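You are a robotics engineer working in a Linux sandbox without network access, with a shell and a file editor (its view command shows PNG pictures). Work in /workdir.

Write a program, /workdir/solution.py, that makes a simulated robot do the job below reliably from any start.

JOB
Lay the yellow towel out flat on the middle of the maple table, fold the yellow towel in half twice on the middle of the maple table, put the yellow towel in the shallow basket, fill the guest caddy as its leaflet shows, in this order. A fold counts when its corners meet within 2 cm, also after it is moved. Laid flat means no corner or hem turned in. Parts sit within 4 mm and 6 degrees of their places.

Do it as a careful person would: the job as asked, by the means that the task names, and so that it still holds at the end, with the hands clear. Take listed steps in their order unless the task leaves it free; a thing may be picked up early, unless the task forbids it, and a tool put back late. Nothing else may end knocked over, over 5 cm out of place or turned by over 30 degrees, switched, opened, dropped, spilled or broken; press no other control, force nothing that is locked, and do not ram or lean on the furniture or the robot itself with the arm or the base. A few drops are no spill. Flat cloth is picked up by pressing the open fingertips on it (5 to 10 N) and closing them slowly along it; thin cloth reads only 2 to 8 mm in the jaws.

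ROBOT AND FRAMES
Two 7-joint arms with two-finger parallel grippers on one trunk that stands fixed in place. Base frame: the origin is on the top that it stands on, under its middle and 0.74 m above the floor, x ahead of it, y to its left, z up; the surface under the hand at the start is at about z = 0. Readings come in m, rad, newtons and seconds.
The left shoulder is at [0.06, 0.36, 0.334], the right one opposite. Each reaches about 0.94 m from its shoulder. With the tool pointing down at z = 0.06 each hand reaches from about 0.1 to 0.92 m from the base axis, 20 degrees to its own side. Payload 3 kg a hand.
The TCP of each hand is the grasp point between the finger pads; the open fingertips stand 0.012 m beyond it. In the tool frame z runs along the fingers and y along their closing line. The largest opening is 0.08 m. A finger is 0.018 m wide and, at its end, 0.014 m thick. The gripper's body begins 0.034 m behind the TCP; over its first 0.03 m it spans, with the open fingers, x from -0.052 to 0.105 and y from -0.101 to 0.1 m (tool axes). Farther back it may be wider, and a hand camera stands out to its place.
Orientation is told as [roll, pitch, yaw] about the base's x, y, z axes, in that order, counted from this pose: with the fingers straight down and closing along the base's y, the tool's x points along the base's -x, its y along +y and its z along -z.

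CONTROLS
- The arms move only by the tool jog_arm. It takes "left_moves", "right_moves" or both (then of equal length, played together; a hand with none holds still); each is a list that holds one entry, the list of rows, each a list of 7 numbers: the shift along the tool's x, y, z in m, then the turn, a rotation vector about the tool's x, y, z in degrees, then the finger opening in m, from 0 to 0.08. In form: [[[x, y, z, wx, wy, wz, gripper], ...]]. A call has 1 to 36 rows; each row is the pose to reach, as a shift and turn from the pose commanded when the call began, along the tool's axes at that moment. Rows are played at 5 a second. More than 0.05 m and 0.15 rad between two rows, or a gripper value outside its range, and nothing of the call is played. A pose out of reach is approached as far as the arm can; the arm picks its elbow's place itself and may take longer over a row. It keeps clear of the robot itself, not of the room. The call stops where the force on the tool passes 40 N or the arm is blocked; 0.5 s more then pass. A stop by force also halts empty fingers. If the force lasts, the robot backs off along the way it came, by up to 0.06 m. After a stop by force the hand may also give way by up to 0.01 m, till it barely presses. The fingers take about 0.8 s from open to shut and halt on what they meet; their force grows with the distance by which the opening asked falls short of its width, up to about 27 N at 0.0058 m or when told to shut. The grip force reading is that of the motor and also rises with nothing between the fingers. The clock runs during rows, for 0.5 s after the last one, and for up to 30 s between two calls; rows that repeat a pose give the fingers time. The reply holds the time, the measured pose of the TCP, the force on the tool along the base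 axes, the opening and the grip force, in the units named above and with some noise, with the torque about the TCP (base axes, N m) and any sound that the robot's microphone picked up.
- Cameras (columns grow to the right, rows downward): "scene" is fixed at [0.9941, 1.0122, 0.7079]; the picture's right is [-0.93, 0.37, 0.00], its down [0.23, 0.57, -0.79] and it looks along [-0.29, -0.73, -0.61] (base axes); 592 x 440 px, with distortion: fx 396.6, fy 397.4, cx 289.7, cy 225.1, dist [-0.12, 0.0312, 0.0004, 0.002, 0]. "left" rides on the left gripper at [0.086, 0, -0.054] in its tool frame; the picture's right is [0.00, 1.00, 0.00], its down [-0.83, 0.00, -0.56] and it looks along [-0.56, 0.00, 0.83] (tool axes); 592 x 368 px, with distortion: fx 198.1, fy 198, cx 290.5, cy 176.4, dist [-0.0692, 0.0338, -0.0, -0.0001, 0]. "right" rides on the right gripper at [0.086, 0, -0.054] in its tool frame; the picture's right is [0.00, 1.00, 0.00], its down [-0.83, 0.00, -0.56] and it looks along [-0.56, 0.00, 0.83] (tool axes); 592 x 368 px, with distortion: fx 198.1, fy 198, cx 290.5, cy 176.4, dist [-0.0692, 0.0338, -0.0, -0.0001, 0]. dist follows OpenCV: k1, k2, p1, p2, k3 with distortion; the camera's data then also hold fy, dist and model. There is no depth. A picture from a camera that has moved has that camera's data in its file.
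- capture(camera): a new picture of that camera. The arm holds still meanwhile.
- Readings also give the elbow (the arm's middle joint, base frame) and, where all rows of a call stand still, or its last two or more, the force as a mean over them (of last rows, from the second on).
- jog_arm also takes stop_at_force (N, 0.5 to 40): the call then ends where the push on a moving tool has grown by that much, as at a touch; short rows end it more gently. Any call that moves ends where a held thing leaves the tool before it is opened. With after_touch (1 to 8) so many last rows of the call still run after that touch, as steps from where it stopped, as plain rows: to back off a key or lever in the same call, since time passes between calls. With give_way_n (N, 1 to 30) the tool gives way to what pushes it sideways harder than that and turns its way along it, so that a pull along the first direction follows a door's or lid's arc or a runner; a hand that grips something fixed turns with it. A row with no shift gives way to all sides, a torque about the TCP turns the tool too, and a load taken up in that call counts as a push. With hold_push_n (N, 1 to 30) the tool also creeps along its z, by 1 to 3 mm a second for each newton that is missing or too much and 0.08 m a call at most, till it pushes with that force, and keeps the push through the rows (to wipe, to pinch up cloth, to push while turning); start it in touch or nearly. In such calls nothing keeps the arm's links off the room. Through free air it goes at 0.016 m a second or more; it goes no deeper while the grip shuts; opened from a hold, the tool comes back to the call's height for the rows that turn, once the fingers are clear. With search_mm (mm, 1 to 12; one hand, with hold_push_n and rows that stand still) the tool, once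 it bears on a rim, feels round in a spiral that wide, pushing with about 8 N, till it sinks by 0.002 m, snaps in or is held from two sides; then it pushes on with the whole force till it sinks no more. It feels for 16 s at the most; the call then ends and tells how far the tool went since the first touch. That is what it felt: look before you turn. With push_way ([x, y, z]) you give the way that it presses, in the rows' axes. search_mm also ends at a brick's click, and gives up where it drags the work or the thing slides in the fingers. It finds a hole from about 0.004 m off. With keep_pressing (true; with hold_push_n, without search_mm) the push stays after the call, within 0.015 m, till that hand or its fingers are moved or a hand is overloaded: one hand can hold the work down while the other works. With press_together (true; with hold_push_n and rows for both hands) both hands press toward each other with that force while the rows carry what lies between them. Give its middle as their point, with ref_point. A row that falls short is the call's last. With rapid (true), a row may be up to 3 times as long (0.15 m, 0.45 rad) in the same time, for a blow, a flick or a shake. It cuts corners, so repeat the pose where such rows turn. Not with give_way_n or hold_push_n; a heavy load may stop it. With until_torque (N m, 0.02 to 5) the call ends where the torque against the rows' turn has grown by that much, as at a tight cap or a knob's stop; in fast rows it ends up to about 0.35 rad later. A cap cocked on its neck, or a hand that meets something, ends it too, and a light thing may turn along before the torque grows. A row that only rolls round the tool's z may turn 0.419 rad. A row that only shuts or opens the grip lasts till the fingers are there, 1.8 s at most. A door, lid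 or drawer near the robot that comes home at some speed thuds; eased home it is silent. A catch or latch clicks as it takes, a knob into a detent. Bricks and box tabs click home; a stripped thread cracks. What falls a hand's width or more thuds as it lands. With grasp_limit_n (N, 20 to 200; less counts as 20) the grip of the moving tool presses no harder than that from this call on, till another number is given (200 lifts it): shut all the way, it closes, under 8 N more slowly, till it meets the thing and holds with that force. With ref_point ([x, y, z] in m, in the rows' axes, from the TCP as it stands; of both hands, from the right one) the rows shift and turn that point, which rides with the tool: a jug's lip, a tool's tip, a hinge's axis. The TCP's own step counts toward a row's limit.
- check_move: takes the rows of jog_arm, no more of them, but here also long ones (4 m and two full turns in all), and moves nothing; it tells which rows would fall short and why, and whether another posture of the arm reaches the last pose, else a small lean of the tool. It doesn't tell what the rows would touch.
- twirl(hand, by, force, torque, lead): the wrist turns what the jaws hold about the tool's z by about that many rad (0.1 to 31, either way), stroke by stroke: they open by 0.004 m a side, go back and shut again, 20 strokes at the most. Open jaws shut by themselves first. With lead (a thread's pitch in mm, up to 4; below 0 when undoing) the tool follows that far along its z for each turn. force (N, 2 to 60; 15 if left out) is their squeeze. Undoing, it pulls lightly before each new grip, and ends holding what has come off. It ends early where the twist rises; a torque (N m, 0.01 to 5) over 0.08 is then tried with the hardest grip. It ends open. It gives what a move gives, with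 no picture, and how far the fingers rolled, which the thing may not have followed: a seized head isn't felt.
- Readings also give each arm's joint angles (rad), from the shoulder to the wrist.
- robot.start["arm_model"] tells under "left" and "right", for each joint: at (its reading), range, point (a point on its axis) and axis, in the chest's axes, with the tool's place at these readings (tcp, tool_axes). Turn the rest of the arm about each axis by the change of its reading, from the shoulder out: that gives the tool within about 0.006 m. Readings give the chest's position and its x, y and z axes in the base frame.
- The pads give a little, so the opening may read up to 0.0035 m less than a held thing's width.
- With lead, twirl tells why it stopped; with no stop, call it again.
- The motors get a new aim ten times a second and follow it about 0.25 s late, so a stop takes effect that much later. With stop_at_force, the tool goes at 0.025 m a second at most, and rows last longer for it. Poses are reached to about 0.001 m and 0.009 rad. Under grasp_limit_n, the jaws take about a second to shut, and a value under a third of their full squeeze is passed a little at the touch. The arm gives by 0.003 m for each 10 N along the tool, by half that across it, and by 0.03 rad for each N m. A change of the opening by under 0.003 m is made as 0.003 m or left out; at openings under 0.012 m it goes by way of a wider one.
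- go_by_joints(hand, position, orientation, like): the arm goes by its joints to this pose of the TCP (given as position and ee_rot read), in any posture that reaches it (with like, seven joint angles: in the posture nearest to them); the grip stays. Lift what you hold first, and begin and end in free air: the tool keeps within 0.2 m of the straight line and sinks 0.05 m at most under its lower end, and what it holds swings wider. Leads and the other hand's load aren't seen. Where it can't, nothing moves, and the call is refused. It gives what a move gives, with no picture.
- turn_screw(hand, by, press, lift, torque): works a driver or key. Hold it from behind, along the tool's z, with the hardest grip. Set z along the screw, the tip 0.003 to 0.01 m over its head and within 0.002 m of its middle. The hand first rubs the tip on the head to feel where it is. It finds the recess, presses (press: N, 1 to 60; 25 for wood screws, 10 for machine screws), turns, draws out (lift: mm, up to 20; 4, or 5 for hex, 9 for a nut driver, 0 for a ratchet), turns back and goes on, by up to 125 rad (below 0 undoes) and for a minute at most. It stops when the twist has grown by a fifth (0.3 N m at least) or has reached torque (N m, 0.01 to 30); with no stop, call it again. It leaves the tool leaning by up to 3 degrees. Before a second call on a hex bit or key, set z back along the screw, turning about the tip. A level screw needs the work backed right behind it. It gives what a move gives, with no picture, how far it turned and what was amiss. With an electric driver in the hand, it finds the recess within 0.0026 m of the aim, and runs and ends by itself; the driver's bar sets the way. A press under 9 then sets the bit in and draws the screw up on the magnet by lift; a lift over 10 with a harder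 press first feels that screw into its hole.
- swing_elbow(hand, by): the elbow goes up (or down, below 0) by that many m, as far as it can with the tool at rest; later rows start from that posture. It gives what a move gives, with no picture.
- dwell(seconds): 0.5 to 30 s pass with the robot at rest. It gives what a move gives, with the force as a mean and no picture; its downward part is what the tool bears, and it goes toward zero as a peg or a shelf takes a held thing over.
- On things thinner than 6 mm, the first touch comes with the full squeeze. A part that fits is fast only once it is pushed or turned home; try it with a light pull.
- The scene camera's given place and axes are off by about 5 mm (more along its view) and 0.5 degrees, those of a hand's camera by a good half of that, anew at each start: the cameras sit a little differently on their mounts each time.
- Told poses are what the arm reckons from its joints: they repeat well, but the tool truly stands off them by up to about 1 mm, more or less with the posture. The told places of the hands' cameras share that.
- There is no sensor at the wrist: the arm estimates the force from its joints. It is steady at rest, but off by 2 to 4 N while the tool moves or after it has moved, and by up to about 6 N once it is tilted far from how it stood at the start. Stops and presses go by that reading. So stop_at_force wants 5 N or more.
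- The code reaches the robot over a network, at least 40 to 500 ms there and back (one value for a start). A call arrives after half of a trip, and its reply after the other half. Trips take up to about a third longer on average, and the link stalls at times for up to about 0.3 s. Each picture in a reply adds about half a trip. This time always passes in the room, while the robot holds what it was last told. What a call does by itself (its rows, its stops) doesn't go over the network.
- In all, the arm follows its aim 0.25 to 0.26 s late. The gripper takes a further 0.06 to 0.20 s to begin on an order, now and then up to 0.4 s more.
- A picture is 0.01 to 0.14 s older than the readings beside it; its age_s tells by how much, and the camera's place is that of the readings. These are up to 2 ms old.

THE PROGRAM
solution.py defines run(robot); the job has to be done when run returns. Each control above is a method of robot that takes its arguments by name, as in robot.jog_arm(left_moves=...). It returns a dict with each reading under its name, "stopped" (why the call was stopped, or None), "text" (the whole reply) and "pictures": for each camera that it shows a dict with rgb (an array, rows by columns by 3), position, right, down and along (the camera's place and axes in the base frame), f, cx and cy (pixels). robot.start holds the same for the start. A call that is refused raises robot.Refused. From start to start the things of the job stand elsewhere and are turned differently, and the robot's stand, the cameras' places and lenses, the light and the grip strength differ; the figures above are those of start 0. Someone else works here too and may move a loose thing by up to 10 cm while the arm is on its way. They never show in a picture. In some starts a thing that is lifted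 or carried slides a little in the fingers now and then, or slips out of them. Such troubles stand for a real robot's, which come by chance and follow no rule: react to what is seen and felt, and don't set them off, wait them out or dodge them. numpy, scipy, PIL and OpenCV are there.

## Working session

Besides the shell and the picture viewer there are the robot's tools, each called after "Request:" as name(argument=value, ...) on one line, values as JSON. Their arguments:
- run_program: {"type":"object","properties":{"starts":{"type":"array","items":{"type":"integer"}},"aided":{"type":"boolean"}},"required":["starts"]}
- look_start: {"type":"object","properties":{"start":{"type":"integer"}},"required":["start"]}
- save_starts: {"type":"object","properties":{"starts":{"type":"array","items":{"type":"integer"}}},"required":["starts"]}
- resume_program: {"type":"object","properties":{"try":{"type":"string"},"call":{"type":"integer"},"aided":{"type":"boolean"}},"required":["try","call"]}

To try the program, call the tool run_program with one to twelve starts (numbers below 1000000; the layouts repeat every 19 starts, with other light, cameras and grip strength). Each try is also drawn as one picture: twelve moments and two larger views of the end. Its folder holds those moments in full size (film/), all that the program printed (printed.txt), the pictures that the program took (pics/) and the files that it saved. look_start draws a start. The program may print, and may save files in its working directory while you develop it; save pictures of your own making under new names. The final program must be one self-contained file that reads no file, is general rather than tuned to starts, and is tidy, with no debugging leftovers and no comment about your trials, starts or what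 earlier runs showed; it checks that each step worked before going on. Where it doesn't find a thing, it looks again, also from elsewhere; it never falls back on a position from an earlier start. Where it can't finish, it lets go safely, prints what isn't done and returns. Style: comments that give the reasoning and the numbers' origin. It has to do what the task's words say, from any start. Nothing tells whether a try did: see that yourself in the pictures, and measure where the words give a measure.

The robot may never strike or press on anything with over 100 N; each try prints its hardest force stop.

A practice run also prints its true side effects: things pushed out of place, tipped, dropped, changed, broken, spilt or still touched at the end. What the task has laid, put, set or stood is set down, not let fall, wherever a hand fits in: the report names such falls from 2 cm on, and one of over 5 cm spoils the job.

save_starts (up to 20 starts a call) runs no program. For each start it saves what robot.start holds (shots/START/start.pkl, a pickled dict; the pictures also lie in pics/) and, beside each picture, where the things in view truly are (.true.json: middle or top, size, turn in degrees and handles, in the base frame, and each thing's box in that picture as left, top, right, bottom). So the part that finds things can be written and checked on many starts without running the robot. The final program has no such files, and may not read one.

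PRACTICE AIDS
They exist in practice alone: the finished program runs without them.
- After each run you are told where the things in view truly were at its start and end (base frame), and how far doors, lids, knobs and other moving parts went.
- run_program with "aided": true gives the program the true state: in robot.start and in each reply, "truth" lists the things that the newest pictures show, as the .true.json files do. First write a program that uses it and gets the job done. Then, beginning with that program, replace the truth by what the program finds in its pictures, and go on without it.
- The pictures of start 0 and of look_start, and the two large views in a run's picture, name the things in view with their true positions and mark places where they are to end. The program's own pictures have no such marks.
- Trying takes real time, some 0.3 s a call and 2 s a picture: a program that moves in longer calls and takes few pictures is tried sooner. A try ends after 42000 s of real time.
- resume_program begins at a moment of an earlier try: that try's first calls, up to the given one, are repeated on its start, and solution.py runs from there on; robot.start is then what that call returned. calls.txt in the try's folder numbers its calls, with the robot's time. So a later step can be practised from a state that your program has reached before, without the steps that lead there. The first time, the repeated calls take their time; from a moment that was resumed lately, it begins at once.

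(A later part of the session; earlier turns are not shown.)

```bash
cd /workdir; sed -n 418,480p src/5_towel.py; cat src/6_caddy.py src/7_job.py src/3_common.py
```

```text
    def smooth(self):
        """Pats down the pleat that the pinch has left, until the towel is as wide as before."""
        robot = self.robot
        for pats in range(3):
            box, _ = self.measure(self.room.basket.middle, BASKET_FLOOR + 4 * LAYER - 0.003, 25)
            note('smooth', (box.half - self.box.half) * 2000, _ * 1000, (box.middle - self.room.basket.middle) * 1000)  #DBG
            if box.half[1] > self.box.half[1] - 0.003 or pats == 2:
                return box
            aim = nearest(box.angle + 90, self.room.basket.angle + self.crease, 180)
            spot = box.middle + (box.half[1] - 0.045) * way(aim)
            robot.travel({LEFT: Pose(at(spot, 0.1), pointing(nearest(aim, robot.mid_yaw(LEFT, spot), 180)), WIDE)})
            robot.go(LEFT, Pose(at(spot, 0.06)))
            robot.go(LEFT, Pose(at(spot, 0.036)), step=0.005, stop_at_force=8)
            self.lift([LEFT], 0.08)
            stack(self, 'pat  ', aim)  #DBG

    def check_stowed(self):
        self.ends = self.ends0 + self.room.basket.angle  #DBG
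        box = self.smooth()
        if np.abs(box.half - self.box.half).max() > 0.006:
            raise Trouble("the towel's corners no longer meet")
        if self.room.find_basket_again().gap(box.corners()).max() > -0.008:
            raise Trouble("the towel does not lie within the basket")

    def take_out(self):
        """Brings the towel back to the table if any of it lies in the basket."""
        basket = self.room.find_basket_again()
        _, outline = self.look(basket.middle, 0.02)
        spots = basket.place(Sheet(np.zeros(2), (0.08, 0.07), 0.01).xy.reshape(-1, 2))
        depths = depth_in(outline, spots)
        if depths.max() > -0.01:
            spot = spots[depths.argmax()]
            yaw = nearest(basket.angle + 90, self.robot.mid_yaw(LEFT, spot), 180)
            self.pinch({LEFT: Pose(at(spot, 0.04), pointing(yaw))}, STACK[4])
            self.lift([LEFT], 0.25)
            self.set_down()

    def run(self):
        """One go at the towel's three steps.  After a mishap that leaves the towel as it was,
        only that step is repeated."""
        if self.done >= 2:
            self.take_out()
            self.room.clear()
        self.done = 0
        self.spread()
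        self.box, self.done = Box(self.middle, 90, TOWEL_HALF - [0.004, 0]), 1
        for layers in (1, 2):
            persist(lambda layers=layers: self.fold(layers), self.set_down)
        self.box, self.done = persist(lambda: self.inspect(4), self.set_down, 2), 2
        self.room.offer_basket(self.box)
        persist(self.stow, self.set_down)
        self.room.return_basket()
        persist(self.check_stowed, self.set_down, 2)
        self.done = 3

# ------------------------------------------------------------------------------ the caddy

CARRY = 0.1  # a carried part's foot passes over the bottles, whose caps reach to 0.084


def aside(point, axes):
    """The TCP's place, level with a point, from which the camera looks most steeply down on
    what stands below that point without losing it over the picture's top edge."""
    return point - (0.06 + 0.15 * axes[2, 0]) * at(unit(axes[:2, 0]), 0)


class Filling:
    """Brings the parts from the tray into the caddy, one hand doing all."""

    def __init__(self, robot, y_mid):
        self.robot, self.y_mid, self.hand = robot, y_mid, RIGHT
        self.caddy, self.tray, self.places, self.seated = None, None, {}, []

    def empty(self):
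        return [part for part in RECESSED if part not in self.seated]

    def view(self, point, axes, grip=None):
        self.robot.travel({self.hand: Pose(point, axes, grip)})
        return self.robot.look(self.hand)

    def orbit(self, xy, height, yaws):
        """Pictures of a place from several sides.  Yaws are counted towards the other arm,
        the way in which the wrist turns farthest."""
        side, pictures = 1 if self.hand == RIGHT else -1, []
        for yaw in sorted(yaws, reverse=self.robot.axes(self.hand)[1, 1] < 0):
            pictures.append(self.view(*self.robot.reach(self.hand, at(xy, height), side * yaw, WIDE)))
        return pictures

    def survey(self, finder, name):
        return search(self.robot, self.hand, finder, name, (0.48, self.y_mid - 0.32), 0.42, 10)

    def prepare(self):
        """Finds the caddy, gives the job to the nearer hand, and measures how that hand's
        camera sits on its mount: the recesses must come out alike from all sides."""
        self.caddy = self.survey(lambda picture: find_caddy(picture, self.empty()), "caddy")
        self.hand = LEFT if self.caddy.middle[1] > 0 else RIGHT
        self.robot.travel({other(self.hand): parked(other(self.hand))})
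        middle = self.caddy.middle
        pictures = self.orbit(middle - [0.09, 0], 0.21, [0]) + self.orbit(middle, 0.15, [0, 90, 180])
        caddy = find_caddy(pictures[-1], self.empty()) or self.caddy
        self.caddy, share, mount = fit_caddy(pictures, caddy, self.empty(), np.zeros(6))
        note('calibrated', self.hand, self.caddy.middle, self.caddy.angle, share, mount * 1000)  #DBG
        if share < 0.6:
            raise Trouble("the caddy's recesses are not where its outline puts them")
        self.robot.mount[self.hand] = mount

    def take_stock(self, wanted):
        """Finds the parts that are still to be brought: on the tray, and if the wanted one
        is not there, on the table and the caddy, where it may have slipped or been moved."""
        self.tray, self.places = self.survey(find_tray, "tray"), {}
        for middle, span, feet in ((self.tray.middle, 0.13, [TRAY_FLOOR]),
                                   (self.caddy.middle, 0.13, [0.003, CADDY_TOP]),
                                   (self.tray.middle + [0.04, 0.13], 0.15, [0.0]),
                                   (self.tray.middle + [0.04, -0.13], 0.15, [0.0])):
            pictures = self.orbit(middle, 0.19, [0, 180])
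            for part, foot in product(PARTS, feet):
                if part not in self.seated and part not in self.places:
                    place = find_part(pictures, part, middle, span, foot)
                    if place is not None:
                        self.places[part] = place
            if wanted in self.places:
                return
        raise Trouble(f"the {wanted.name} does not stand anywhere in sight")

    def seat(self, part):
        return at(self.caddy.place(part.seat[:2]), part.seat[2])

    def room(self, part, foot, axes):
        """How far the hand stays from other things when it holds a part at this place."""
        point, arm = foot + UP * part.hold, self.robot.arm[self.hand]
        if not all(0.245 < arm.stretch(p, axes) < 0.695 for p in (point, aside(point + UP * CARRY, axes))):
            return -1.0
        points = point + hand_underside(2 * part.radius + 0.014) @ axes.T
        standing = {**self.places, **{p: self.seat(p) for p in self.seated if p is not DISH}}
        gaps = [np.maximum(np.linalg.norm(points[:, :2] - place[:2], axis=1) - p.radius,
                           points[:, 2] - place[2] - p.height).min()
                for p, place in standing.items() if p is not part]
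        # The leaflet stands behind the tray and leans back by 3 in 4.
        leaflet = self.tray.corners()[:, 0].min() - 0.015
        return min(gaps + [0.8 * (points[:, 0] + 0.75 * points[:, 2] - leaflet).min(), 0.008])

    def choose_grip(self, part):
        """Tool axes for taking and for seating a part.  It is round, so the two yaws are
        free; the tilt must be the same.  Room counts first, then little turning."""
        spots, options = (self.places[part], self.seat(part)), []
        now = bearing(self.robot.axes(self.hand)[:, 1]) - 90
        for tilt in (0, -12, 12):
            rooms = [{yaw: self.room(part, spot, pointing(yaw, tilt))
                      for yaw in self.robot.yaws(self.hand, spot)} for spot in spots]
            for (take, a), (put, b) in product(rooms[0].items(), rooms[1].items()):
                effort = 20 * abs(tilt) + abs(put - take) + abs(nearest(now, take) - take)
                options.append((min(a, b) + 0.2 * (a + b) - 1e-5 * effort, take, put, tilt, a, b))
        _, take, put, tilt, *rooms = max(options)
        note(part.name, 'grip', take, put, tilt, np.array(rooms) * 1000)  #DBG
        if min(rooms) < -0.002:
            raise Trouble(f"there is no room for the hand round the {part.name}")
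        return pointing(take, tilt), pointing(put, tilt)

    def lower(self, point, axes):
        """Across at the present height, then straight down, the last bit slowly."""
        robot, hand = self.robot, self.hand
        robot.go(hand, Pose(at(point, robot.point(hand)[2]), axes), Pose(point + UP * 0.01),
                 Pose(point + UP * 0.003), Pose(point), step=0.025)

    def rise(self, height=CARRY + 0.025):
        point = self.robot.point(self.hand)
        if point[2] < height:
            self.robot.go(self.hand, Pose(at(point, height)), step=0.03)

    def holds(self, part):
        return (self.robot.grip[self.hand] == 0
                and -0.005 < self.robot.width(self.hand) - 2 * part.radius < 0.003)

    def measure(self, part, place, axes):
        """A part's place from two sides of the spot over it, ending right above it."""
        above = at(place, CARRY + 0.025)
        pictures = [self.view(aside(above + UP * 0.02, axes), axes, 2 * part.radius + 0.014),
                    self.view(above, axes)]
        found, share = fit_rim(pictures, place, part.rim)
        note('  measured', share, (found - place) * 1000)  #DBG
        if share < 0.4:
            raise Trouble(f"the {part.name} does not stand where it should")
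        return found

    def take(self, part, axes):
        """Grips a part and returns where its foot is in the tool frame."""
        robot, hand = self.robot, self.hand
        place = self.places[part] = self.measure(part, self.places[part], axes)
        self.lower(place + UP * part.hold, axes)
        robot.go(hand, Pose(None, None, 0.0), rest=3, grasp_limit_n=20)
        if not self.holds(part):
            raise Trouble(f"the fingers did not close on the {part.name}")
        foot = (place - robot.point(hand)) @ robot.axes(hand) * [1, 0, 1]  # the jaws centre it in y
        self.rise(CARRY + part.hold)
        return foot

    def sight_seat(self, part, axes):
        """With the part in the hand, measures where its seat is now."""
        for _ in range(3):
            seat = self.seat(part)
            picture = self.view(aside(at(seat, CARRY + part.hold), axes), axes)
            _, share, _ = fit_caddy([picture], self.caddy, self.empty())
            rim = DISH.rim if part is SOAP else Rim(0.01, RED, ((part.radius + PLAY, 1),))
            found, own_share = fit_rim([picture], at(seat, DISH.seat[2]), rim)
            note('  seat', share, own_share, (found - seat)[:2] * 1000)  #DBG
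            if share > 0.3 and own_share > 0.4:
                self.caddy = self.caddy._replace(middle=self.caddy.middle + (found - seat)[:2])
                return self.seat(part)
            self.find_caddy_again()
        raise Trouble(f"the seat of the {part.name} cannot be made out")

    def find_caddy_again(self):
        angles = self.caddy.angle + np.arange(-42, 43, 6)
        self.caddy = self.survey(lambda picture: find_caddy(picture, self.empty(), angles), "caddy")

    def set_down(self, point, axes, stir=0.0):
        """Feels down to 3 mm below a point and returns how far above it the tool ended.
        Aim and grip are together about as uncertain as the play in a recess, so the tool may
        stir in a small circle while the foot passes the rim, 10 mm over the floor."""
        self.lower(point + UP * 0.013, axes)
        spiral = [point + at(stir * way(60 * row), 0.012 - 0.0004 * row) for row in range(18 if stir else 0)]
        self.robot.go(self.hand, *(Pose(p, axes) for p in spiral + [point + UP * 0.004, point - UP * 0.003]),
                      step=0.0025, stop_at_force=10)
        note('  down', (self.robot.point(self.hand) - point) * 1000, self.robot.force(self.hand))  #DBG
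        return self.robot.point(self.hand)[2] - point[2]

    def let_go(self, part):
        self.robot.go(self.hand, Pose(None, None, 2 * part.radius + 0.014), rest=2)
        self.rise()

    def bring(self, part):
        if part not in self.places:
            self.take_stock(part)
        take, put = self.choose_grip(part)
        foot = self.take(part, take)
        try:
            seat = self.sight_seat(part, put)
            short = self.set_down(seat - put @ foot, put, 0.0 if part is SOAP else 0.002)
            if short > 0.0025 or not self.holds(part):
                raise Trouble(f"the {part.name} did not go down into its seat")
        except Trouble:
            # It caught on the rim or slid in the fingers.  On its old spot it stands level
            # again, ready for a fresh grip.
            if self.holds(part):
                self.rise(CARRY + part.hold)
                self.robot.travel({self.hand: Pose(at(self.places[part], CARRY + part.hold), take)})
                self.set_down(self.places[part] - take @ foot, take)
            raise
        self.let_go(part)
        del self.places[part]
        off = self.measure(part, seat, put) - seat
        truth(self.robot, part, 'seated')  #DBG
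        if np.linalg.norm(off[:2]) > 0.005 or abs(off[2]) > 0.003:  # stirring shifts the caddy by 2 mm
            raise Trouble(f"the {part.name} does not sit in its place")
        self.seated.append(part)

    def run(self):
        persist(self.prepare, self.rise)
        for part in PARTS:
            def recover(part=part):
                truth(self.robot, part, 'trouble')  #DBG
                self.let_go(part)
                self.places = {}
            persist(lambda part=part: self.bring(part), recover, 6)

# ------------------------------------------------------------------------------ the job

STEPS = "lay the towel out flat", "fold it twice", "put it in the basket", "fill the guest caddy"


def give_up(robot, room, towel):
    """Leaves the room as tidy as it can; one part that fails does not hold up the next."""
    steps = [towel.set_down] if towel and towel.done < 3 else []
    if room:
        steps += [lambda: retreat(robot), room.return_caddy, room.return_basket]
    for step in steps:
        try:
            step()
        except MISHAPS as trouble:
            tell(trouble)


def run(link):
    robot = Robot(link)
    room = towel = None
    try:
        room = persist(lambda: Room(robot), lambda: retreat(robot))
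        persist(room.clear, lambda: retreat(robot))
        towel = Towel(robot, room)
        persist(towel.run, towel.set_down, 6)
        persist(room.return_caddy, lambda: retreat(robot))
        Filling(robot, room.y_mid).run()
        print("Done: the towel lies folded in the basket and the caddy is filled.")
    except MISHAPS as trouble:
        print(f"Giving up, as {trouble}.  Not done: {'; '.join(STEPS[towel.done if towel else 0:])}.")
        give_up(robot, room, towel)
    report(robot, 'END')  #DBG
    try:
        retreat(robot)
    except Trouble as trouble:
        tell(trouble)

# ------------------------------------------------------------------------------ looking round

def other(hand):
    return LEFT if hand == RIGHT else RIGHT


def parked(hand):
    """A pose on the hand's own side, above everything and out of the other's way."""
    return Pose(np.array([0.42, 0.52 if hand == LEFT else -0.52, 0.33]), pointing(0))


def hand_underside(opening):
    """Points of the faces of the hand that come down on things, in the tool frame."""
    jaw = opening / 2
    faces = [(-0.02, 0.02, 0, 0.102, 0.034), (-0.03, 0.03, 0, 0.102, 0.08),  # body
             (-0.053, -0.03, 0, 0.018, 0.043), (0.075, 0.11, 0, 0.02, 0.048),  # plug, camera
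             (0.03, 0.075, 0, 0.02, 0.062),  # the camera's stalk
             (-0.01, 0.01, jaw, jaw + 0.014, -0.012), (-0.01, 0.01, jaw, jaw + 0.026, 0.012)]
    half = np.array([(x, y, -height) for x0, x1, y0, y1, height in faces
                     for x in np.linspace(x0, x1, 4) for y in np.linspace(y0, y1, 2 + int((y1 - y0) / 0.01))])
    return np.vstack([half, half * [1, -1, 1]])


def search(robot, hand, finder, name, xy, height, tilt=15):
    """Looks for a thing from above a place, and then from places round it."""
    for shift, yaw in ((0, 0), 0), ((0.05, -0.13), 20), ((0.05, 0.13), -20), ((-0.08, 0), 0):
        robot.travel({hand: overhead(np.add(xy, shift), height, yaw, tilt, None)})
        found = finder(robot.look(hand))
        if found is not None:
            return found
    raise Trouble(f"the {name} is not to be seen")


def retreat(robot):
    """Takes both hands straight up and then to their own sides."""
    for hand in HANDS:
        robot.go(hand, Pose(at(robot.point(hand), max(robot.point(hand)[2], 0.22))))
    for hand in sorted(HANDS, key=lambda h: np.linalg.norm(robot.point(h) - parked(h).point)):
        robot.travel({hand: parked(hand)})


def tell(trouble):
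    print(f"Trouble: {trouble}.")
    note(f"Trouble: {trouble}.", '' if isinstance(trouble, Trouble) else __import__('traceback').format_exc())  #DBG


def persist(step, recover, tries=3):
    """Runs a step until it works, making the robot safe after each failure."""
    for left in reversed(range(tries)):
        try:
            return step()
        except MISHAPS as trouble:
            tell(trouble)
            recover()
            if not left:
                raise
```

```bash
cd /workdir; cat src/4_room.py; cat dev/dbg.py
```

```text
# ------------------------------------------------------------------------------ making room

# A wall that the fingers straddle to slide a thing: its middle and the hand's yaw in the
# thing's frame, the TCP's height, the wall's thickness and the jaws' opening.
Handle = namedtuple("Handle", "xy yaw z thickness opening")
BASKET_HANDLES = [Handle(np.array([x, y]), 0, 0.038, 0.013, 0.04)
                  for x in (0, -0.05, 0.05) for y in (-0.1115, 0.1115)]
CADDY_HANDLE = Handle(np.array([-0.0045, -0.027]), 90, 0.02, 0.029, 0.046)  # between dish and cup


def between(start, goal, bulge=(0, 0, 0)):
    """A smooth way from one pose of a thing to another; halfway it is off by bulge."""
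    t = np.linspace(0, 1, 17)[:, None]
    ends = [np.r_[box.middle, box.angle] for box in (start, goal)]
    states = ends[0] + t * (ends[1] - ends[0]) + 4 * t * (1 - t) * np.array(bulge)
    return [Box(state[:2], state[2], start.half) for state in states]


def stands_at(box, goal):
    return np.linalg.norm(box.middle - goal.middle) < 0.02 and abs(nearest(box.angle - goal.angle, 0)) < 7


class Room:
    """Where things stand.  The gap between basket and caddy is narrower than the towel is
    long, so the basket is slid back for a while, and the caddy aside if need be."""

    def __init__(self, robot):
        self.robot = robot
        self.homes = {}  # where things stood before the robot first moved them
        robot.travel({RIGHT: parked(RIGHT)})
        heap = search(robot, LEFT, find_outline, "towel", (0.48, 0.2), 0.45)
        self.y_mid = (heap[:, 1].min() + heap[:, 1].max()) / 2 - 0.01  # it was dropped in the middle
        self.basket = self.see_basket((0.51, self.y_mid + 0.26))
        self.edge = find_front_edge(robot.look(LEFT)) + 0.004  # the bevel makes it read short
        robot.travel({LEFT: overhead((0.43, self.y_mid + 0.42), 0.42, 0, 24)})
        base = robot.arm[LEFT].shoulder[:2] + 0.09 * circle(24)
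        self.fixed = np.vstack([find_tub(robot.look(LEFT)), base])
        self.tray = search(robot, RIGHT, find_tray, "tray", (0.48, self.y_mid - 0.32), 0.42)
        self.caddy = self.see_caddy()
        note('room', self.y_mid, self.edge, self.basket[:2], self.tray[:2], self.caddy[:2], self.fixed[:-24].min(0), self.fixed[:-24].max(0))  #DBG

    def see_basket(self, xy):
        return search(self.robot, LEFT, find_basket, "basket", (max(xy[0] - 0.03, 0.36), xy[1]), 0.45, 22 if xy[0] < 0.4 else 15)

    def see_caddy(self):
        return search(self.robot, RIGHT, lambda picture: find_caddy(picture, RECESSED), "caddy",
                      (0.5, self.y_mid - 0.32), 0.42)

    def parking_places(self):
        """The basket's poses across the table, turned either way, as far back as there is room."""
        boxes = [Box(np.array([x, self.y_mid + dy]), 90.0, self.basket.half)
                 for x in np.arange(0.221, 0.4, 0.005) for dy in np.arange(0.34, 0.19, -0.02)]
        box = next((box for box in boxes if box.gap(self.fixed).min() > 0.012), None)
        if box is None:
            raise Trouble("there is no place for the basket to wait")
        return [box._replace(angle=nearest(90, self.basket.angle + turn, 180)) for turn in (-45, 45)]

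    def plan(self, goals, cloth):
        """The way and the handle that keep basket and fingers clearest of fixed things and,
        counting less, of the cloth.  Close to its base the arm would fold up."""
        shoulder, options = self.robot.arm[LEFT].shoulder[:2], []
        bulges = product(np.arange(-0.09, 0.1, 0.03), np.arange(-0.06, 0.07, 0.03), range(-40, 41, 20))
        for goal, bulge in product(goals, bulges):
            path = between(self.basket, goal, bulge)
            hard, soft = (np.minimum([box.gap(points).min() for box in path], 0.015) for points in (self.fixed, cloth))
            merit = 3 * hard.min() + hard.mean() + soft.mean() - np.abs(bulge) @ [0.01, 0.01, 2e-5]
            options.append((merit, path))
        choices = []
        for (merit, path), handle in product(sorted(options, key=lambda o: -o[0])[:120], BASKET_HANDLES):
            spots = np.array([box.place(handle.xy) for box in path])
            outer = [box.place(handle.xy * [1, 1.25]) for box in (path[0], path[-1])]
            finger = min(np.linalg.norm(np.vstack([self.fixed, cloth]) - spot, axis=1).min() for spot in outer)
            folded = max(0.34 - np.linalg.norm(spots - shoulder, axis=1).min(), 0)
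            choices.append((merit + min(finger, 0.03) - folded - 0.05 * abs(handle.xy[0]), path, handle))
        return max(choices, key=lambda c: c[0])[1:]

    def slide(self, name, path, handle):
        """The left hand slides a thing along the table, so that it cannot fall.  Returns the
        pose of the path to which it got."""
        robot, half = self.robot, path[len(path) // 2]
        yaw = nearest(half.angle + handle.yaw, robot.mid_yaw(LEFT, half.place(handle.xy)), 180) - half.angle
        poses = [Pose(at(box.place(handle.xy), handle.z), pointing(box.angle + yaw)) for box in path]
        robot.travel({RIGHT: parked(RIGHT)})
        robot.travel({LEFT: Pose(at(poses[0].point, 0.16), poses[0].axes, handle.opening)})
        try:
            robot.go(LEFT, Pose(poses[0].point + UP * 0.03), step=0.03)
            if robot.go(LEFT, poses[0], step=0.005, stop_at_force=10):
                raise Trouble(f"a finger landed on the {name}")
            robot.go(LEFT, Pose(None, None, 0.0), rest=3)
            note('slide grip', robot.width(LEFT), robot.force(LEFT))  #DBG
            if abs(robot.width(LEFT) - handle.thickness) > 0.007:
                raise Trouble(f"the fingers missed the wall of the {name}")
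            self.homes.setdefault(name, path[0])
            robot.go(LEFT, *poses[1:], step=0.025)
        except Trouble as trouble:
            tell(trouble)
        robot.go(LEFT, Pose(None, None, handle.opening), rest=2)
        robot.go(LEFT, Pose(at(robot.point(LEFT), 0.16)))
        return min(path, key=lambda box: np.linalg.norm(box.place(handle.xy) - robot.point(LEFT)[:2]))

    def find_basket_again(self):
        """Both ends of the basket look alike, so its angle is carried on from look to look."""
        seen = self.see_basket(self.basket.middle)
        self.basket = seen._replace(angle=nearest(seen.angle, self.basket.angle, 180))
        return self.basket

    def shift_basket(self, goals, cloth):
        """Looks and slides until the basket stands at one of these poses."""
        for _ in range(5):
            self.find_basket_again()
            note('basket now', self.basket[:2], goals[0][:2], self.robot.now['time'])  #DBG
            if any(stands_at(self.basket, goal) for goal in goals):
                return
            self.basket = self.slide("basket", *self.plan(goals, cloth))
        raise Trouble("the basket cannot be slid to its place")

    def shift_caddy(self, choose_goal):
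        """Likewise for the caddy, whose goal may depend on where it is found."""
        for _ in range(5):
            self.robot.travel({LEFT: parked(LEFT)})
            self.caddy = self.see_caddy()
            goal = choose_goal(self.caddy)
            note('caddy now', self.caddy[:2], goal[:2])  #DBG
            if stands_at(self.caddy, goal):
                return
            goal = goal._replace(angle=nearest(goal.angle, self.caddy.angle))
            self.slide("caddy", between(self.caddy, goal)[::4], CADDY_HANDLE)
        raise Trouble("the caddy cannot be slid to its place")

    def clear(self):
        """Makes room for the towel.  The right hand works no farther left than y = 0.16,
        so the caddy has to end well short of that."""
        def out_of_the_way(caddy):
            reach = caddy.corners()[:, 1].max()
            return caddy._replace(middle=caddy.middle - [0, reach - 0.05]) if reach > 0.085 else caddy
        heap = search(self.robot, LEFT, find_outline, "towel", (0.52, self.y_mid), 0.4)
        self.shift_basket(self.parking_places(), heap[::5])
        if not stands_at(self.caddy, out_of_the_way(self.caddy)):
            self.shift_caddy(out_of_the_way)

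    def offer_basket(self, towel):
        """Slides the basket to where both hands reach it, just behind the folded towel.  Set
        askew, it is nearer to the right arm and less close under the left one.  It keeps as
        far from the leaflet, which the right wrist has to pass, as that arm's reach allows."""
        angle, spare = 65, np.interp(self.y_mid, [0.18, 0.33], [0.06, 0])
        leaflet = np.array([self.tray.corners()[:, 0].min(), self.y_mid])  # its left front corner at the most
        local = [leaflet @ way(angle) + BASKET_HALF[0] + spare,
                 (towel.corners() @ way(angle + 90)).max() + BASKET_HALF[1] + 0.02]
        goal = Box(spin(angle) @ local, nearest(angle, self.basket.angle, 180), self.basket.half)
        self.shift_basket([goal], towel.outline())

    def return_basket(self):
        if "basket" in self.homes:
            self.shift_basket([self.homes["basket"]], self.fixed)

    def return_caddy(self):
        if "caddy" in self.homes:
            self.shift_caddy(lambda _: self.homes["caddy"])

    def clearance(self, points):
        """How far these points stay from the table, the basket, the caddy, the tray and the
        bottles in its back row."""
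        back = self.tray.middle - 0.039 * way(nearest(self.tray.angle + 90, 0, 180))
        things = ((self.basket, BASKET_RIM), (self.caddy, CADDY_TOP), (self.tray, 0.026),
                  (Box(back, self.tray.angle, np.array([0.095, 0.017])), 0.084))
        return min(np.maximum(box.gap(points[:, :2]), points[:, 2] - top).min() for box, top in things)


# ---- debugging helpers (development builds only)
import time as _time
_T0=_time.time()
np.set_printoptions(precision=3, suppress=True, linewidth=200)
def _f(a):
    if isinstance(a,float): return '%.4g'%a
    if isinstance(a,np.ndarray): return str(a.round(1 if np.abs(a).max()>2 else 3).tolist()).replace(' ','')
    return str(a)
_LOG=[]
def note(*a):
    with open('log.txt','a') as f: f.write(' '.join(map(_f,a))+'\n')
def say(*a):
    note(*a); print(*map(_f,a),flush=True)
_N={'shampoo':'mini shampoo','body wash':'mini body wash','lotion':'mini lotion','candle':'votive candle','dish':'round guest dish','soap':'round guest soap','cup':'guest cup'}
def things(robot,cam='scene'):
    if 'truth' not in robot.link.start: return {}
    t=robot.link.capture(camera=cam)['truth']; t=t['things'] if isinstance(t,dict) else t
    return {x['name']:x for x in t}
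def truth(robot,part,tag):
    for h in HANDS:
        if robot.point(h)[2]<0.2:
            t=things(robot,h).get(_N[part.name])
            if t: note('  T',tag,'t=%.0f'%robot.now['time'],(np.array(t['centre'])-robot.point(h))*1000,t['centre'],t['foot_top_z'],t['tilt'])
def true_y(link):
    t=link.start['truth']; t=t['things'] if isinstance(t,dict) else t
    return [x for x in t if x['name']=='middle of the maple table'][0]['top'][1]
def report(robot,tag,outline=None):
    t=None
    if 'truth' in robot.link.start: t=things(robot,'scene').get('yellow towel') or things(robot,LEFT).get('yellow towel')
    extra=''
    if outline is not None:
        b,fl=fit_cloth(outline); extra='a%.2f %.0fx%.0f@%.0f,%.0f,%.0f f%.0f'%(share_open(outline),*(b.half*2000),*(b.middle*1000),b.angle,fl*1000)
    note(tag,'t=%.0f/%.0f'%(robot.now['time'],_time.time()-_T0),extra,*( [str((np.array(t['own_corners'])*1000).round().astype(int).tolist()).replace(' ',''),t['lies_open'],_gap(t)] if t else []))
def _gap(t):
    C=np.array(t['own_corners'])*1000; c=C[:,:2]; d=np.linalg.norm(c[:,None]-c,axis=-1)
    if d.max()<90:
        return 'GAP4 %.0f'%d.max()
    pairs=min(((0,1),(2,3)),((0,3),(1,2)),key=lambda p:max(d[p[0]],d[p[1]]))
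    if max(d[p] for p in pairs)<70:
        return 'GAP2 '+' '.join(str((C[max(p,key=lambda i:C[i,2])]-C[min(p,key=lambda i:C[i,2])])[:2].round().astype(int).tolist()).replace(' ','') for p in pairs)
    return ''
Robot.force=lambda self,hand: np.array(self.now[hand+"_contact_force"])
class _TimeUp(Exception): pass
_call=Robot.call
def _capped(self,control,**k):
    if self.now['time']>_CAP and 'truth' in self.link.start: raise _TimeUp
    return _call(self,control,**k)
Robot.call=_capped; _CAP=900; _run=run
def run(link):
    try: _run(link)
    except _TimeUp: say('TIME UP')

def stack(towel,tag,lead):
    robot=towel.robot
    if 'truth' not in robot.link.start: return note('S',tag,robot.width(LEFT)*1e3)
    t=things(robot,'scene').get('yellow towel') or things(robot,LEFT).get('yellow towel')
    if not t: return
    C=np.array(t['own_corners'])*1000
    if tag=='start' and getattr(towel,'order',None) is None:
        o=np.argsort(C[:,2]); t_,h=o[3],o[2]
        if (t_-h)%2==0: h=o[1]
        towel.order=[(h+2)%4,(t_+2)%4,h,t_]
    C=C[towel.order]; m=C[1:3,:2].mean(0); v=-way(lead); u=way(lead+90); u=u*np.sign(u@way(towel.ends)); I=lambda a:' '.join('%3d'%round(x) for x in a)
    p=(robot.point(LEFT) if tag=='pat  ' else (robot.point(LEFT)+robot.point(RIGHT))/2)*1000; towel.gap=np.linalg.norm(C[:,None,:2]-C[:,:2],axis=-1).max()
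    note('S %s out %s | along %s | z %s | gap %.0f | in %s tcp %.1f w %.1f %.1f open %.2f t=%.0f'%(tag,I((C[:,:2]-m)@v),I((C[:,:2]-m)@u),I(C[:,2]),towel.gap,I([(m-p[:2])@u,(m-p[:2])@v]),p[2],robot.width(LEFT)*1e3,robot.width(RIGHT)*1e3,t['lies_open'],robot.now['time']))
```

```bash
cd /workdir; cat src/2_vision.py
```

```text
# ------------------------------------------------------------------------------ pictures

CLEAR_ROWS = 226  # below this row a hand's camera sees its own fingers


class Picture:
    """A hand camera's picture, with its pose corrected by the measured mounting error."""

    def __init__(self, data, mount):
        self.data, self.rgb = data, data["rgb"]
        told = np.column_stack([data["right"], data["down"], data["along"]])
        self.eye = np.array(data["position"]) + told @ mount[:3]
        self.axes = told @ Rotation.from_rotvec(mount[3:]).as_matrix()
        self.matrix = np.array([[data["f"], 0, data["cx"]], [0, data["fy"], data["cy"]], [0, 0, 1]])
        self.smooth = self.tint = None

    def project(self, points):
        local = (points - self.eye) @ self.axes
        x, y = (local[..., i] / np.maximum(local[..., 2], 1e-3) for i in (0, 1))
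        k1, k2, p1, p2, k3 = self.data["dist"]
        r2 = np.minimum(x * x + y * y, 6.0)
        k = 1 + r2 * (k1 + r2 * (k2 + r2 * k3))
        bent = np.stack([x * k + 2 * p1 * x * y + p2 * (r2 + 2 * x * x),
                         y * k + 2 * p2 * x * y + p1 * (r2 + 2 * y * y)], axis=-1)
        return bent * self.matrix.diagonal()[:2] + self.matrix[:2, 2]

    def rays(self, pixels):
        flat = cv2.undistortPointsIter(np.reshape(pixels, (-1, 1, 2)).astype(float), self.matrix,
                                       np.array(self.data["dist"], float), None, None, (3, 30, 1e-6))
        return at(flat[:, 0], 1) @ self.axes.T

    def on_plane(self, pixels, z):
        rays = self.rays(pixels)
        return self.eye[:2] + rays[:, :2] * (z - self.eye[2]) / np.minimum(rays[:, 2:], -0.1)

    def clear(self, pixels):
        return ((pixels > 2) & (pixels < [self.rgb.shape[1] - 3, CLEAR_ROWS])).all(axis=-1)

    def read(self, image, points):
        """The image's values at a 2D array of points, and which of them are in view."""
        pixels = self.project(points).astype(np.float32)
        values = cv2.remap(image, pixels[..., 0], pixels[..., 1], cv2.INTER_LINEAR,
                           borderMode=cv2.BORDER_REPLICATE)
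        return values, self.clear(pixels)

    def colours(self):
        if self.smooth is None:
            self.smooth = cv2.GaussianBlur(self.rgb.astype(np.float32), (0, 0), 0.7)
        return self.smooth

    def tints(self):
        """log(R/G), log(B/G) and log G, less those of the maple table.  This takes out
        the exposure and the colour cast, and most of the shadows."""
        if self.tint is None:
            red, green, blue = cv2.split(np.log(self.colours() + 8))
            tint = cv2.merge([red - green, blue - green, green])
            some = tint[:CLEAR_ROWS:3, ::3].reshape(-1, 3)
            wood = some[(np.abs(some[:, :2] - [0.37, -0.42]) < 0.22).all(axis=1)]
            self.tint = tint - np.float32(np.median(wood, 0) if len(wood) > 200 else [0.33, -0.41, 4.5])
        return self.tint


# Colours as ranges of the first two tints.
HUES = {"green": ((-3.0, -0.5), (-1.5, 0.15)), "orange": ((0.22, 0.9), (-1.5, -0.05)),
        "pink": ((0.05, 0.5), (0.28, 0.65)), "purple": ((-0.1, 0.6), (0.7, 3.0)),
        "blue": ((-3.0, -0.48), (0.38, 3.0)), "white": ((-0.42, -0.13), (0.1, 0.5))}


def hue(picture, name):
    (a0, a1), (b0, b1) = HUES[name]
    return np.float32(cv2.inRange(picture.tints(), (a0, b0, -9), (a1, b1, 9)) > 0)


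class Sheet:
    """A map of the table round a point; rows run along x and columns along y."""

    def __init__(self, middle, half, cell):
        self.cell = cell
        self.xy = middle[:2] + self.offsets(*half)

    def offsets(self, half_x, half_y):
        x, y = (np.arange(-round(h / self.cell), round(h / self.cell) + 1) for h in (half_x, half_y))
        return np.stack(np.meshgrid(x, y, indexing="ij"), axis=-1) * self.cell

    def draw(self, picture, image, z):
        values, seen = picture.read(image, at(self.xy, z))
        return values * seen.reshape(seen.shape + (1,) * (values.ndim - 2))

    def peak(self, scores):
        cell = np.unravel_index(np.argmax(scores), scores.shape)
        return float(scores[cell]), self.xy[cell]

    def find_box(self, half, angles, score):
        """The best pose of a rectangular thing.  score gets the map's offsets in the
        thing's frame, to build its stencils from, and returns a map of merits."""
        offsets = self.offsets(*[np.hypot(*half) + 0.025] * 2)

        def best(trials):
            return max(((*self.peak(score(offsets @ spin(a))), a) for a in trials), key=lambda t: t[0])
        merit, middle, angle = best(best(angles)[2] + np.arange(-4, 5))
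        return merit, Box(middle, float(angle), np.array(half))


def mean_under(values, stencil):
    """For every cell, the mean of a map under a stencil that is centred there."""
    weights = np.float32(stencil) / max(np.count_nonzero(stencil), 1)
    return cv2.filter2D(np.float32(values), -1, weights, borderType=cv2.BORDER_CONSTANT)


def band(distance, low, high):
    return (distance > low) & (distance <= high)


def find_front_edge(picture):
    """x of the table's front edge: the line along y across which the brightness jumps at
    most places."""
    sheet = Sheet(np.array([0.75, picture.eye[1]]), (0.15, 0.35), 0.002)
    light, seen = picture.read(picture.tints(), at(sheet.xy, 0))
    jump = np.abs(ndimage.gaussian_filter1d(light, 1.2, axis=0, order=1)).sum(axis=-1) * seen
    return float(sheet.xy[np.argmax(np.percentile(jump, 35, axis=1)), 0, 0])


BASKET_HALF, BASKET_FLOOR, BASKET_RIM = (0.153, 0.118), 0.008, 0.046


def find_basket(picture):
    """Wicker is the only thing here with a strong fine pattern in the colours of wood.  Its
    braided rim, 13 mm wide, looks like the table, but the walls within it are dark."""
    tints = picture.tints()
    light = np.ascontiguousarray(tints[..., 2])
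    wood = (np.abs(tints[..., 0]) < 0.2) & (tints[..., 1] < 0.15)
    rough = np.minimum(np.abs(light - cv2.medianBlur(light, 5)) / 0.05, 1) * wood
    dark = np.clip(cv2.GaussianBlur(light, (0, 0), 5) - light, -0.2, 0.2) / 0.2 * wood
    sheet = Sheet(picture.eye + [0.03, 0, 0], (0.33, 0.35), 0.003)
    rough, dark = (sheet.draw(picture, np.float32(image), BASKET_RIM - 0.004) for image in (rough, dark))

    def score(local):
        gap = beyond_box(local, BASKET_HALF) + 0.013
        return (mean_under(rough, band(gap, -0.025, 0)) - mean_under(rough, band(gap, 0.01, 0.03))
                + mean_under(dark, band(gap, -0.01, 0)) - mean_under(dark, band(gap, 0, 0.01)))
    merit, basket = sheet.find_box(BASKET_HALF, range(-45, 135, 6), score)
    note('basket merit %.2f' % merit, basket.middle, basket.angle)  #DBG
    return basket if merit > 1.05 else None  # a basket in full view has 1.3 or more


def find_tray(picture):
    """The grey tray with what stands on it: a rectangle that is not the colour of wood."""
    tints, half = picture.tints(), (0.11, 0.075)
    sheet = Sheet(picture.eye, (0.25, 0.35), 0.004)
    grey = sheet.draw(picture, np.float32((tints[..., 1] > 0.15) & (tints[..., 2] < 0.1)), 0.012)
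    grey -= sheet.draw(picture, np.float32(tints[..., 1] > 0.8), 0.012)

    def score(local):
        gap = beyond_box(local, half)
        return mean_under(grey, gap < 0) - mean_under(np.abs(grey), band(gap, 0.004, 0.024))
    merit, tray = sheet.find_box(half, range(0, 180, 6), score)
    note('tray merit %.2f' % merit)  #DBG
    return tray if merit > 0.25 else None


def find_tub(picture):
    """Points of the blue tub that stands beyond the basket."""
    sheet = Sheet(picture.eye + [0, 0.25, 0], (0.4, 0.3), 0.008)
    blue = ndimage.binary_opening(sheet.draw(picture, hue(picture, "blue"), 0.03) > 0.5, iterations=2)
    return sheet.xy[blue & ~ndimage.binary_erosion(blue)]


# ------------------------------------------------------------------------------ round things

RED, GREEN, BLUE = range(3)
# A level circle, this high over a thing's foot.  Each of its edges has a radius and is
# brighter outside (+1) or inside (-1) in the channel that shows it best.
Rim = namedtuple("Rim", "height channel edges")
# hold is the TCP's height over the foot: enough for the fingertips to stay above the seat.
Part = namedtuple("Part", "name hue radius height hold seat rim")
CAP = Rim(0.078, BLUE, ((0.01, -1),))
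# In the order of the leaflet, each with the seat that it shows, in the caddy's frame.
PARTS = (
    Part("shampoo", "green", 0.015, 0.078, 0.052, (-0.076, 0.033, 0.005), CAP),
    Part("body wash", "orange", 0.015, 0.078, 0.052, (-0.030, 0.033, 0.005), CAP),
    Part("lotion", "pink", 0.015, 0.078, 0.052, (0.016, 0.033, 0.005), CAP),
    Part("candle", "purple", 0.021, 0.043, 0.037, (0.069, 0.032, 0.005),
         Rim(0.0428, GREEN, ((0.0184, -1),))),
    Part("dish", "blue", 0.028, 0.022, 0.026, (-0.048, -0.026, 0.005),
         Rim(0.0207, BLUE, ((0.0247, 1), (0.028, -1)))),
    Part("soap", "white", 0.0205, 0.022, 0.0235, (-0.048, -0.026, 0.019),
         Rim(0.0205, RED, ((0.0201, -1),))),
    Part("cup", "white", 0.025, 0.070, 0.052, (0.036, -0.028, 0.005),
         Rim(0.0707, BLUE, ((0.0218, 1),))))
CANDLE, DISH, SOAP = PARTS[3:6]
RECESSED = tuple(part for part in PARTS if part is not SOAP)  # the soap's seat is the dish
CADDY_HALF, CADDY_TOP, TRAY_FLOOR = (0.1, 0.062), 0.015, 0.004
PLAY = 0.0008  # a recess is this much wider in radius than its part
SPOKES = 48


def rim_pixels(picture, middle, radius, sign, reach, channel):
    """Where a level circle's edge crosses each of its spokes, searched within reach."""
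    steps = np.arange(-reach, reach, 0.0001)
    points = at(middle[:2] + circle(SPOKES)[:, None] * (radius + steps)[:, None], middle[2])
    colours, seen = picture.read(picture.colours(), points)
    slope = sign * ndimage.gaussian_filter1d(colours[..., channel], 4, axis=1, order=1)
    crests = (slope == ndimage.maximum_filter1d(slope, 7, axis=1)) & seen
    crests[:, :2] = crests[:, -2:] = False
    merit = slope * crests * (1 - 0.5 * (steps / reach) ** 2)
    good = merit.max(axis=1) > 0.12  # grey levels in 0.1 mm; grain stays below this
    return picture.project(points[np.arange(SPOKES), merit.argmax(axis=1)][good])


def robust_fit(misses, start, scale):
    return optimize.least_squares(misses, start, loss="cauchy", f_scale=scale, x_scale=0.001).x


def fit_rim(pictures, foot, rim):
    """The foot under a rim, refined, and the share of spokes that agree with it.  From one
    picture the height stays as given, from several it is measured."""
    middle, free = foot + UP * rim.height, 3 if len(pictures) > 1 else 2
    for reach in (0.004, 0.0025, 0.0015):
        found = [(p, radius, rim_pixels(p, middle, radius, sign, reach, rim.channel))
                 for p in pictures for radius, sign in rim.edges]
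        found = [f for f in found if len(f[2]) > 8]
        if len({id(f[0]) for f in found}) < free - 1:
            return foot, 0.0

        def misses(guess):
            x, y, z = *guess, *middle[free:]
            return np.concatenate([np.linalg.norm(p.on_plane(pixels, z) - [x, y], axis=1) - radius
                                   for p, radius, pixels in found])
        middle[:free] = robust_fit(misses, middle[:free], reach / 5)
    agree = np.count_nonzero(np.abs(misses(middle[:free])) < 0.0006)
    return middle - UP * rim.height, agree / (SPOKES * len(pictures) * len(rim.edges))


def fit_caddy(pictures, caddy, parts, mount=None):
    """The caddy's pose from the rims of these parts' recesses, the share of spokes that
    agree, and the camera's mounting error, which is solved for if a start for it is given."""
    state = np.r_[caddy.middle, np.radians(caddy.angle), () if mount is None else mount]

    def unpack(state):
        views = pictures if mount is None else [Picture(p.data, state[3:]) for p in pictures]
        return Box(state[:2], np.degrees(state[2]), caddy.half), views
    for reach in (0.008, 0.004, 0.002):
        box, views = unpack(state)
        found = [np.vstack([np.column_stack([pixels, np.tile([*part.seat[:2], part.radius + PLAY], (len(pixels), 1))])
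                            for part in parts for pixels in
                            [rim_pixels(view, at(box.place(part.seat[:2]), CADDY_TOP), part.radius + PLAY, 1, reach, RED)]])
                 for view in views]
        if min(map(len, found)) < 12:
            return caddy, 0.0, mount

        def misses(state):
            box, views = unpack(state)
            return np.concatenate([
                np.linalg.norm(v.on_plane(f[:, :2], CADDY_TOP) - box.place(f[:, 2:4]), axis=1) - f[:, 4]
                for v, f in zip(views, found)] + [0.05 * state[3:]])
        state = robust_fit(misses, state, reach / 6)
    share = np.count_nonzero(np.abs(misses(state)) < 0.0007) / SPOKES / len(parts) / len(pictures)
    return unpack(state)[0], share, state[3:]


def find_caddy(picture, empty, angles=range(-180, 180, 6)):
    """The caddy by its bamboo, which is lighter and yellower than the table, and by the dark
    rims and coloured floors of the recesses that are still empty."""
    sheet = Sheet(picture.eye + [0.1, 0, 0], (0.22, 0.3), 0.003)
    tints = sheet.draw(picture, picture.tints(), CADDY_TOP)
    bamboo = np.clip(-tints[..., 1] * 5, -1, 1) * (np.abs(tints[..., 1]) < 0.4)
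    light = np.clip(tints[..., 2] - cv2.GaussianBlur(tints[..., 2], (0, 0), 4), -0.2, 0.2) / 0.2
    floors = {part: sheet.draw(picture, hue(picture, part.hue), 0.009) for part in empty if part.rim is CAP}

    def score(local):
        gap = beyond_box(local, CADDY_HALF)
        rims = {p: np.linalg.norm(local - p.seat[:2], axis=-1) - p.radius - PLAY for p in RECESSED}
        merit = (mean_under(bamboo, (gap < 0) & (np.min(list(rims.values()), axis=0) > 0))
                 - mean_under(bamboo, band(gap, 0, 0.02))) / 2
        if empty:
            rim = np.min([rims[p] for p in empty], axis=0)
            merit += mean_under(light, band(rim, 0, 0.005)) - mean_under(light, band(rim, -0.005, 0))
        return merit + sum(mean_under(floor, rims[p] < -0.003) for p, floor in floors.items()) / 3
    merit, caddy = sheet.find_box(CADDY_HALF, angles, score)
    note('caddy merit %.2f' % merit)  #DBG
    return caddy if merit > 0.3 else None


def find_part(pictures, part, around, span, foot=TRAY_FLOOR):
    """Where a part's foot stands, or None.  All pictures must show a circle of its size at
    its height, and its colour on the body below."""
    sheet, rim = Sheet(around, (span, span), 0.002), part.rim
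    offsets = sheet.offsets(0.044, 0.044)
    radii = np.linalg.norm(offsets, axis=-1)
    rounds, tinted = [], []
    for picture in pictures:
        light = sheet.draw(picture, np.log(picture.colours()[..., rim.channel] + 20), foot + rim.height)
        slopes = [ndimage.gaussian_filter1d(light, 0.7, axis=axis, order=1) for axis in (0, 1)]
        strength = np.hypot(*slopes) + 0.03
        ring = sum(sign * (np.abs(radii - r) < 0.0015) / r for r, sign in rim.edges)[..., None] * offsets
        rounds.append(sum(mean_under(slopes[i] / strength, ring[..., i]) for i in (0, 1)))
        body = sheet.draw(picture, hue(picture, part.hue), foot + 0.68 * part.height)
        tinted.append(mean_under(body, radii < part.radius + 0.002))
    enough = 0.08 if part is CANDLE else 0.25  # from above, a candle shows little of its glass
    colour = np.minimum(np.mean(tinted, 0) / enough, 1)
    merit, xy = sheet.peak((np.mean(rounds, 0) + np.min(rounds, 0)) / 2 * colour * (colour > 0.5))
    place, share = fit_rim(pictures, at(xy, foot), rim)
    note(part.name, 'merit %.2f share %.2f foot %.4f' % (merit, share, place[2]))  #DBG
    return place if merit > 0.15 and share > 0.45 and abs(place[2] - foot) < 0.008 else None


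# ------------------------------------------------------------------------------ cloth

TOWEL_HALF = np.array([0.208, 0.136])
LAYER = 0.0065  # what each layer of the towel adds to the height
STEP = 0.002  # between the points of an outline


def yellowness(picture):
    """About 0 on wood, 0.65 on the towel and 0.35 in its deepest shadows."""
    tints = picture.tints()
    return -(tints[..., 0] + tints[..., 1]) * (tints[..., 0] > -0.45)


def towel_mask(picture):
    yellow = yellowness(picture)
    patches, count = ndimage.label(yellow > 0.31)
    sizes = np.bincount(patches[yellow > 0.48], minlength=count + 1)
    return ndimage.binary_fill_holes(patches == sizes.argmax()) if sizes.max() > 150 else None


def find_outline(picture, z=0.005):
    """The towel's outline on a level plane, as points in counter-clockwise order."""
    mask = towel_mask(picture)
    if mask is None:
        return None
    fine = cv2.resize(cv2.GaussianBlur(np.float32(mask), (0, 0), 0.7), None, fx=3, fy=3) > 0.5
    contour = max(cv2.findContours(np.uint8(fine), cv2.RETR_EXTERNAL, cv2.CHAIN_APPROX_NONE)[0], key=len)
    points = ndimage.gaussian_filter1d(picture.on_plane((contour[:, 0] - 1) / 3, z), 2, axis=0, mode="wrap")
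    points = np.vstack([points, points[0]])[::1 if cv2.contourArea(np.float32(points), True) > 0 else -1]
    run = np.r_[0, np.cumsum(np.linalg.norm(np.diff(points, axis=0), axis=1))]
    return np.column_stack([np.interp(np.arange(0, run[-1], STEP), run, c) for c in points.T])


def share_open(outline):
    """How much of the towel's area the outline encloses."""
    return cv2.contourArea(np.float32(outline)) / (4 * TOWEL_HALF.prod())


def depth_in(outline, points):
    contour = np.float32(outline * 1000)
    return np.array([cv2.pointPolygonTest(contour, tuple(p * 1000), True) for p in points]) / 1000


# sides: the directions in which the outline leaves the point, forwards and backwards.
# flaw is 0 for a right angle between straight sides and below 1 for a likely true corner.
Tip = namedtuple("Tip", "xy sides flaw")


def find_tips(outline):
    def opening(steps):
        back, ahead = (np.roll(outline, s, axis=0) - outline for s in (steps, -steps))
        return (bearing(back.T) - bearing(ahead.T)) % 360
    angles, tips = (opening(6) + opening(12)) / 2, []
    for i in np.flatnonzero((angles == ndimage.minimum_filter1d(angles, 15, mode="wrap")) & (angles < 140)):
        legs = [outline[(i + s * np.arange(3, 21)) % len(outline)] for s in (1, -1)]
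        sides = [unit(leg[-4:].mean(axis=0) - leg[:4].mean(axis=0)) for leg in legs]
        bend = max(np.abs((leg - leg.mean(axis=0)) @ [-s[1], s[0]]).max() for leg, s in zip(legs, sides))
        tips.append(Tip(outline[i], sides, abs(np.degrees(np.arccos(sides[0] @ sides[1])) - 88) / 30 + bend / 0.005))
    return tips


def trace_hem(picture, tip, side):
    """Follows the hem that leaves a corner, along the outline and on over other cloth, where
    it throws a thin shadow.  Returns its points and how clear it is, from 0 to 1."""
    along, across = tip.sides[side], way(bearing(tip.sides[side]) + (-90 if side else 90))
    s, t = np.arange(0, 0.44, 0.004), np.arange(-0.15, 0.15, 0.001)
    points = tip.xy + s[:, None, None] * along + t[:, None] * across
    cloth = picture.read(np.float32(towel_mask(picture)), at(points, LAYER))[0]
    light = ndimage.gaussian_filter1d(picture.read(picture.tints(), at(points, LAYER))[0][..., 2], 1, axis=0)

    def beside(values, steps):
        return np.roll(values, -steps, axis=-1)
    shadow = (np.minimum(beside(light, 4), beside(light, -5)) - light) * beside(cloth, 4)
    signs = np.maximum(beside(cloth, 3) - beside(cloth, -3), np.clip(shadow / 0.06, 0, 1))
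    total, moves = [-np.abs(t) * 1000], []
    for row in signs[1:]:
        options = np.array([beside(total[-1], k) - 0.1 * k * k for k in range(-2, 3)])
        moves.append(options.argmax(axis=0) - 2)
        total.append(options.max(axis=0) + row - 0.4)
    end, lane = np.unravel_index(np.argmax(total), signs.shape)
    lanes = [lane]
    for move in moves[:end][::-1]:
        lanes.insert(0, (lanes[0] + move[lanes[0]]) % len(t))
    return points[np.arange(end + 1), lanes], signs[np.arange(end + 1), lanes].mean()


def fit_cloth(outline):
    """The rectangle that fits an outline, with its long side first, and the largest distance
    of the outline from it or of its corners from the outline."""
    middle, size, angle = cv2.minAreaRect(np.float32(outline))
    if size[0] < size[1]:
        size, angle = size[::-1], angle + 90

    start = np.r_[middle, np.radians(angle), np.divide(size, 2)]

    def unpack(state):
        return Box(state[:2], nearest(np.degrees(state[2]), 90, 180), state[3:])
    box = unpack(robust_fit(lambda state: np.r_[unpack(state).gap(outline), 0.1 * (state - start)], start, 0.003))
    return box, max(np.abs(box.gap(outline)).max(), -depth_in(outline, box.corners()).min())
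```

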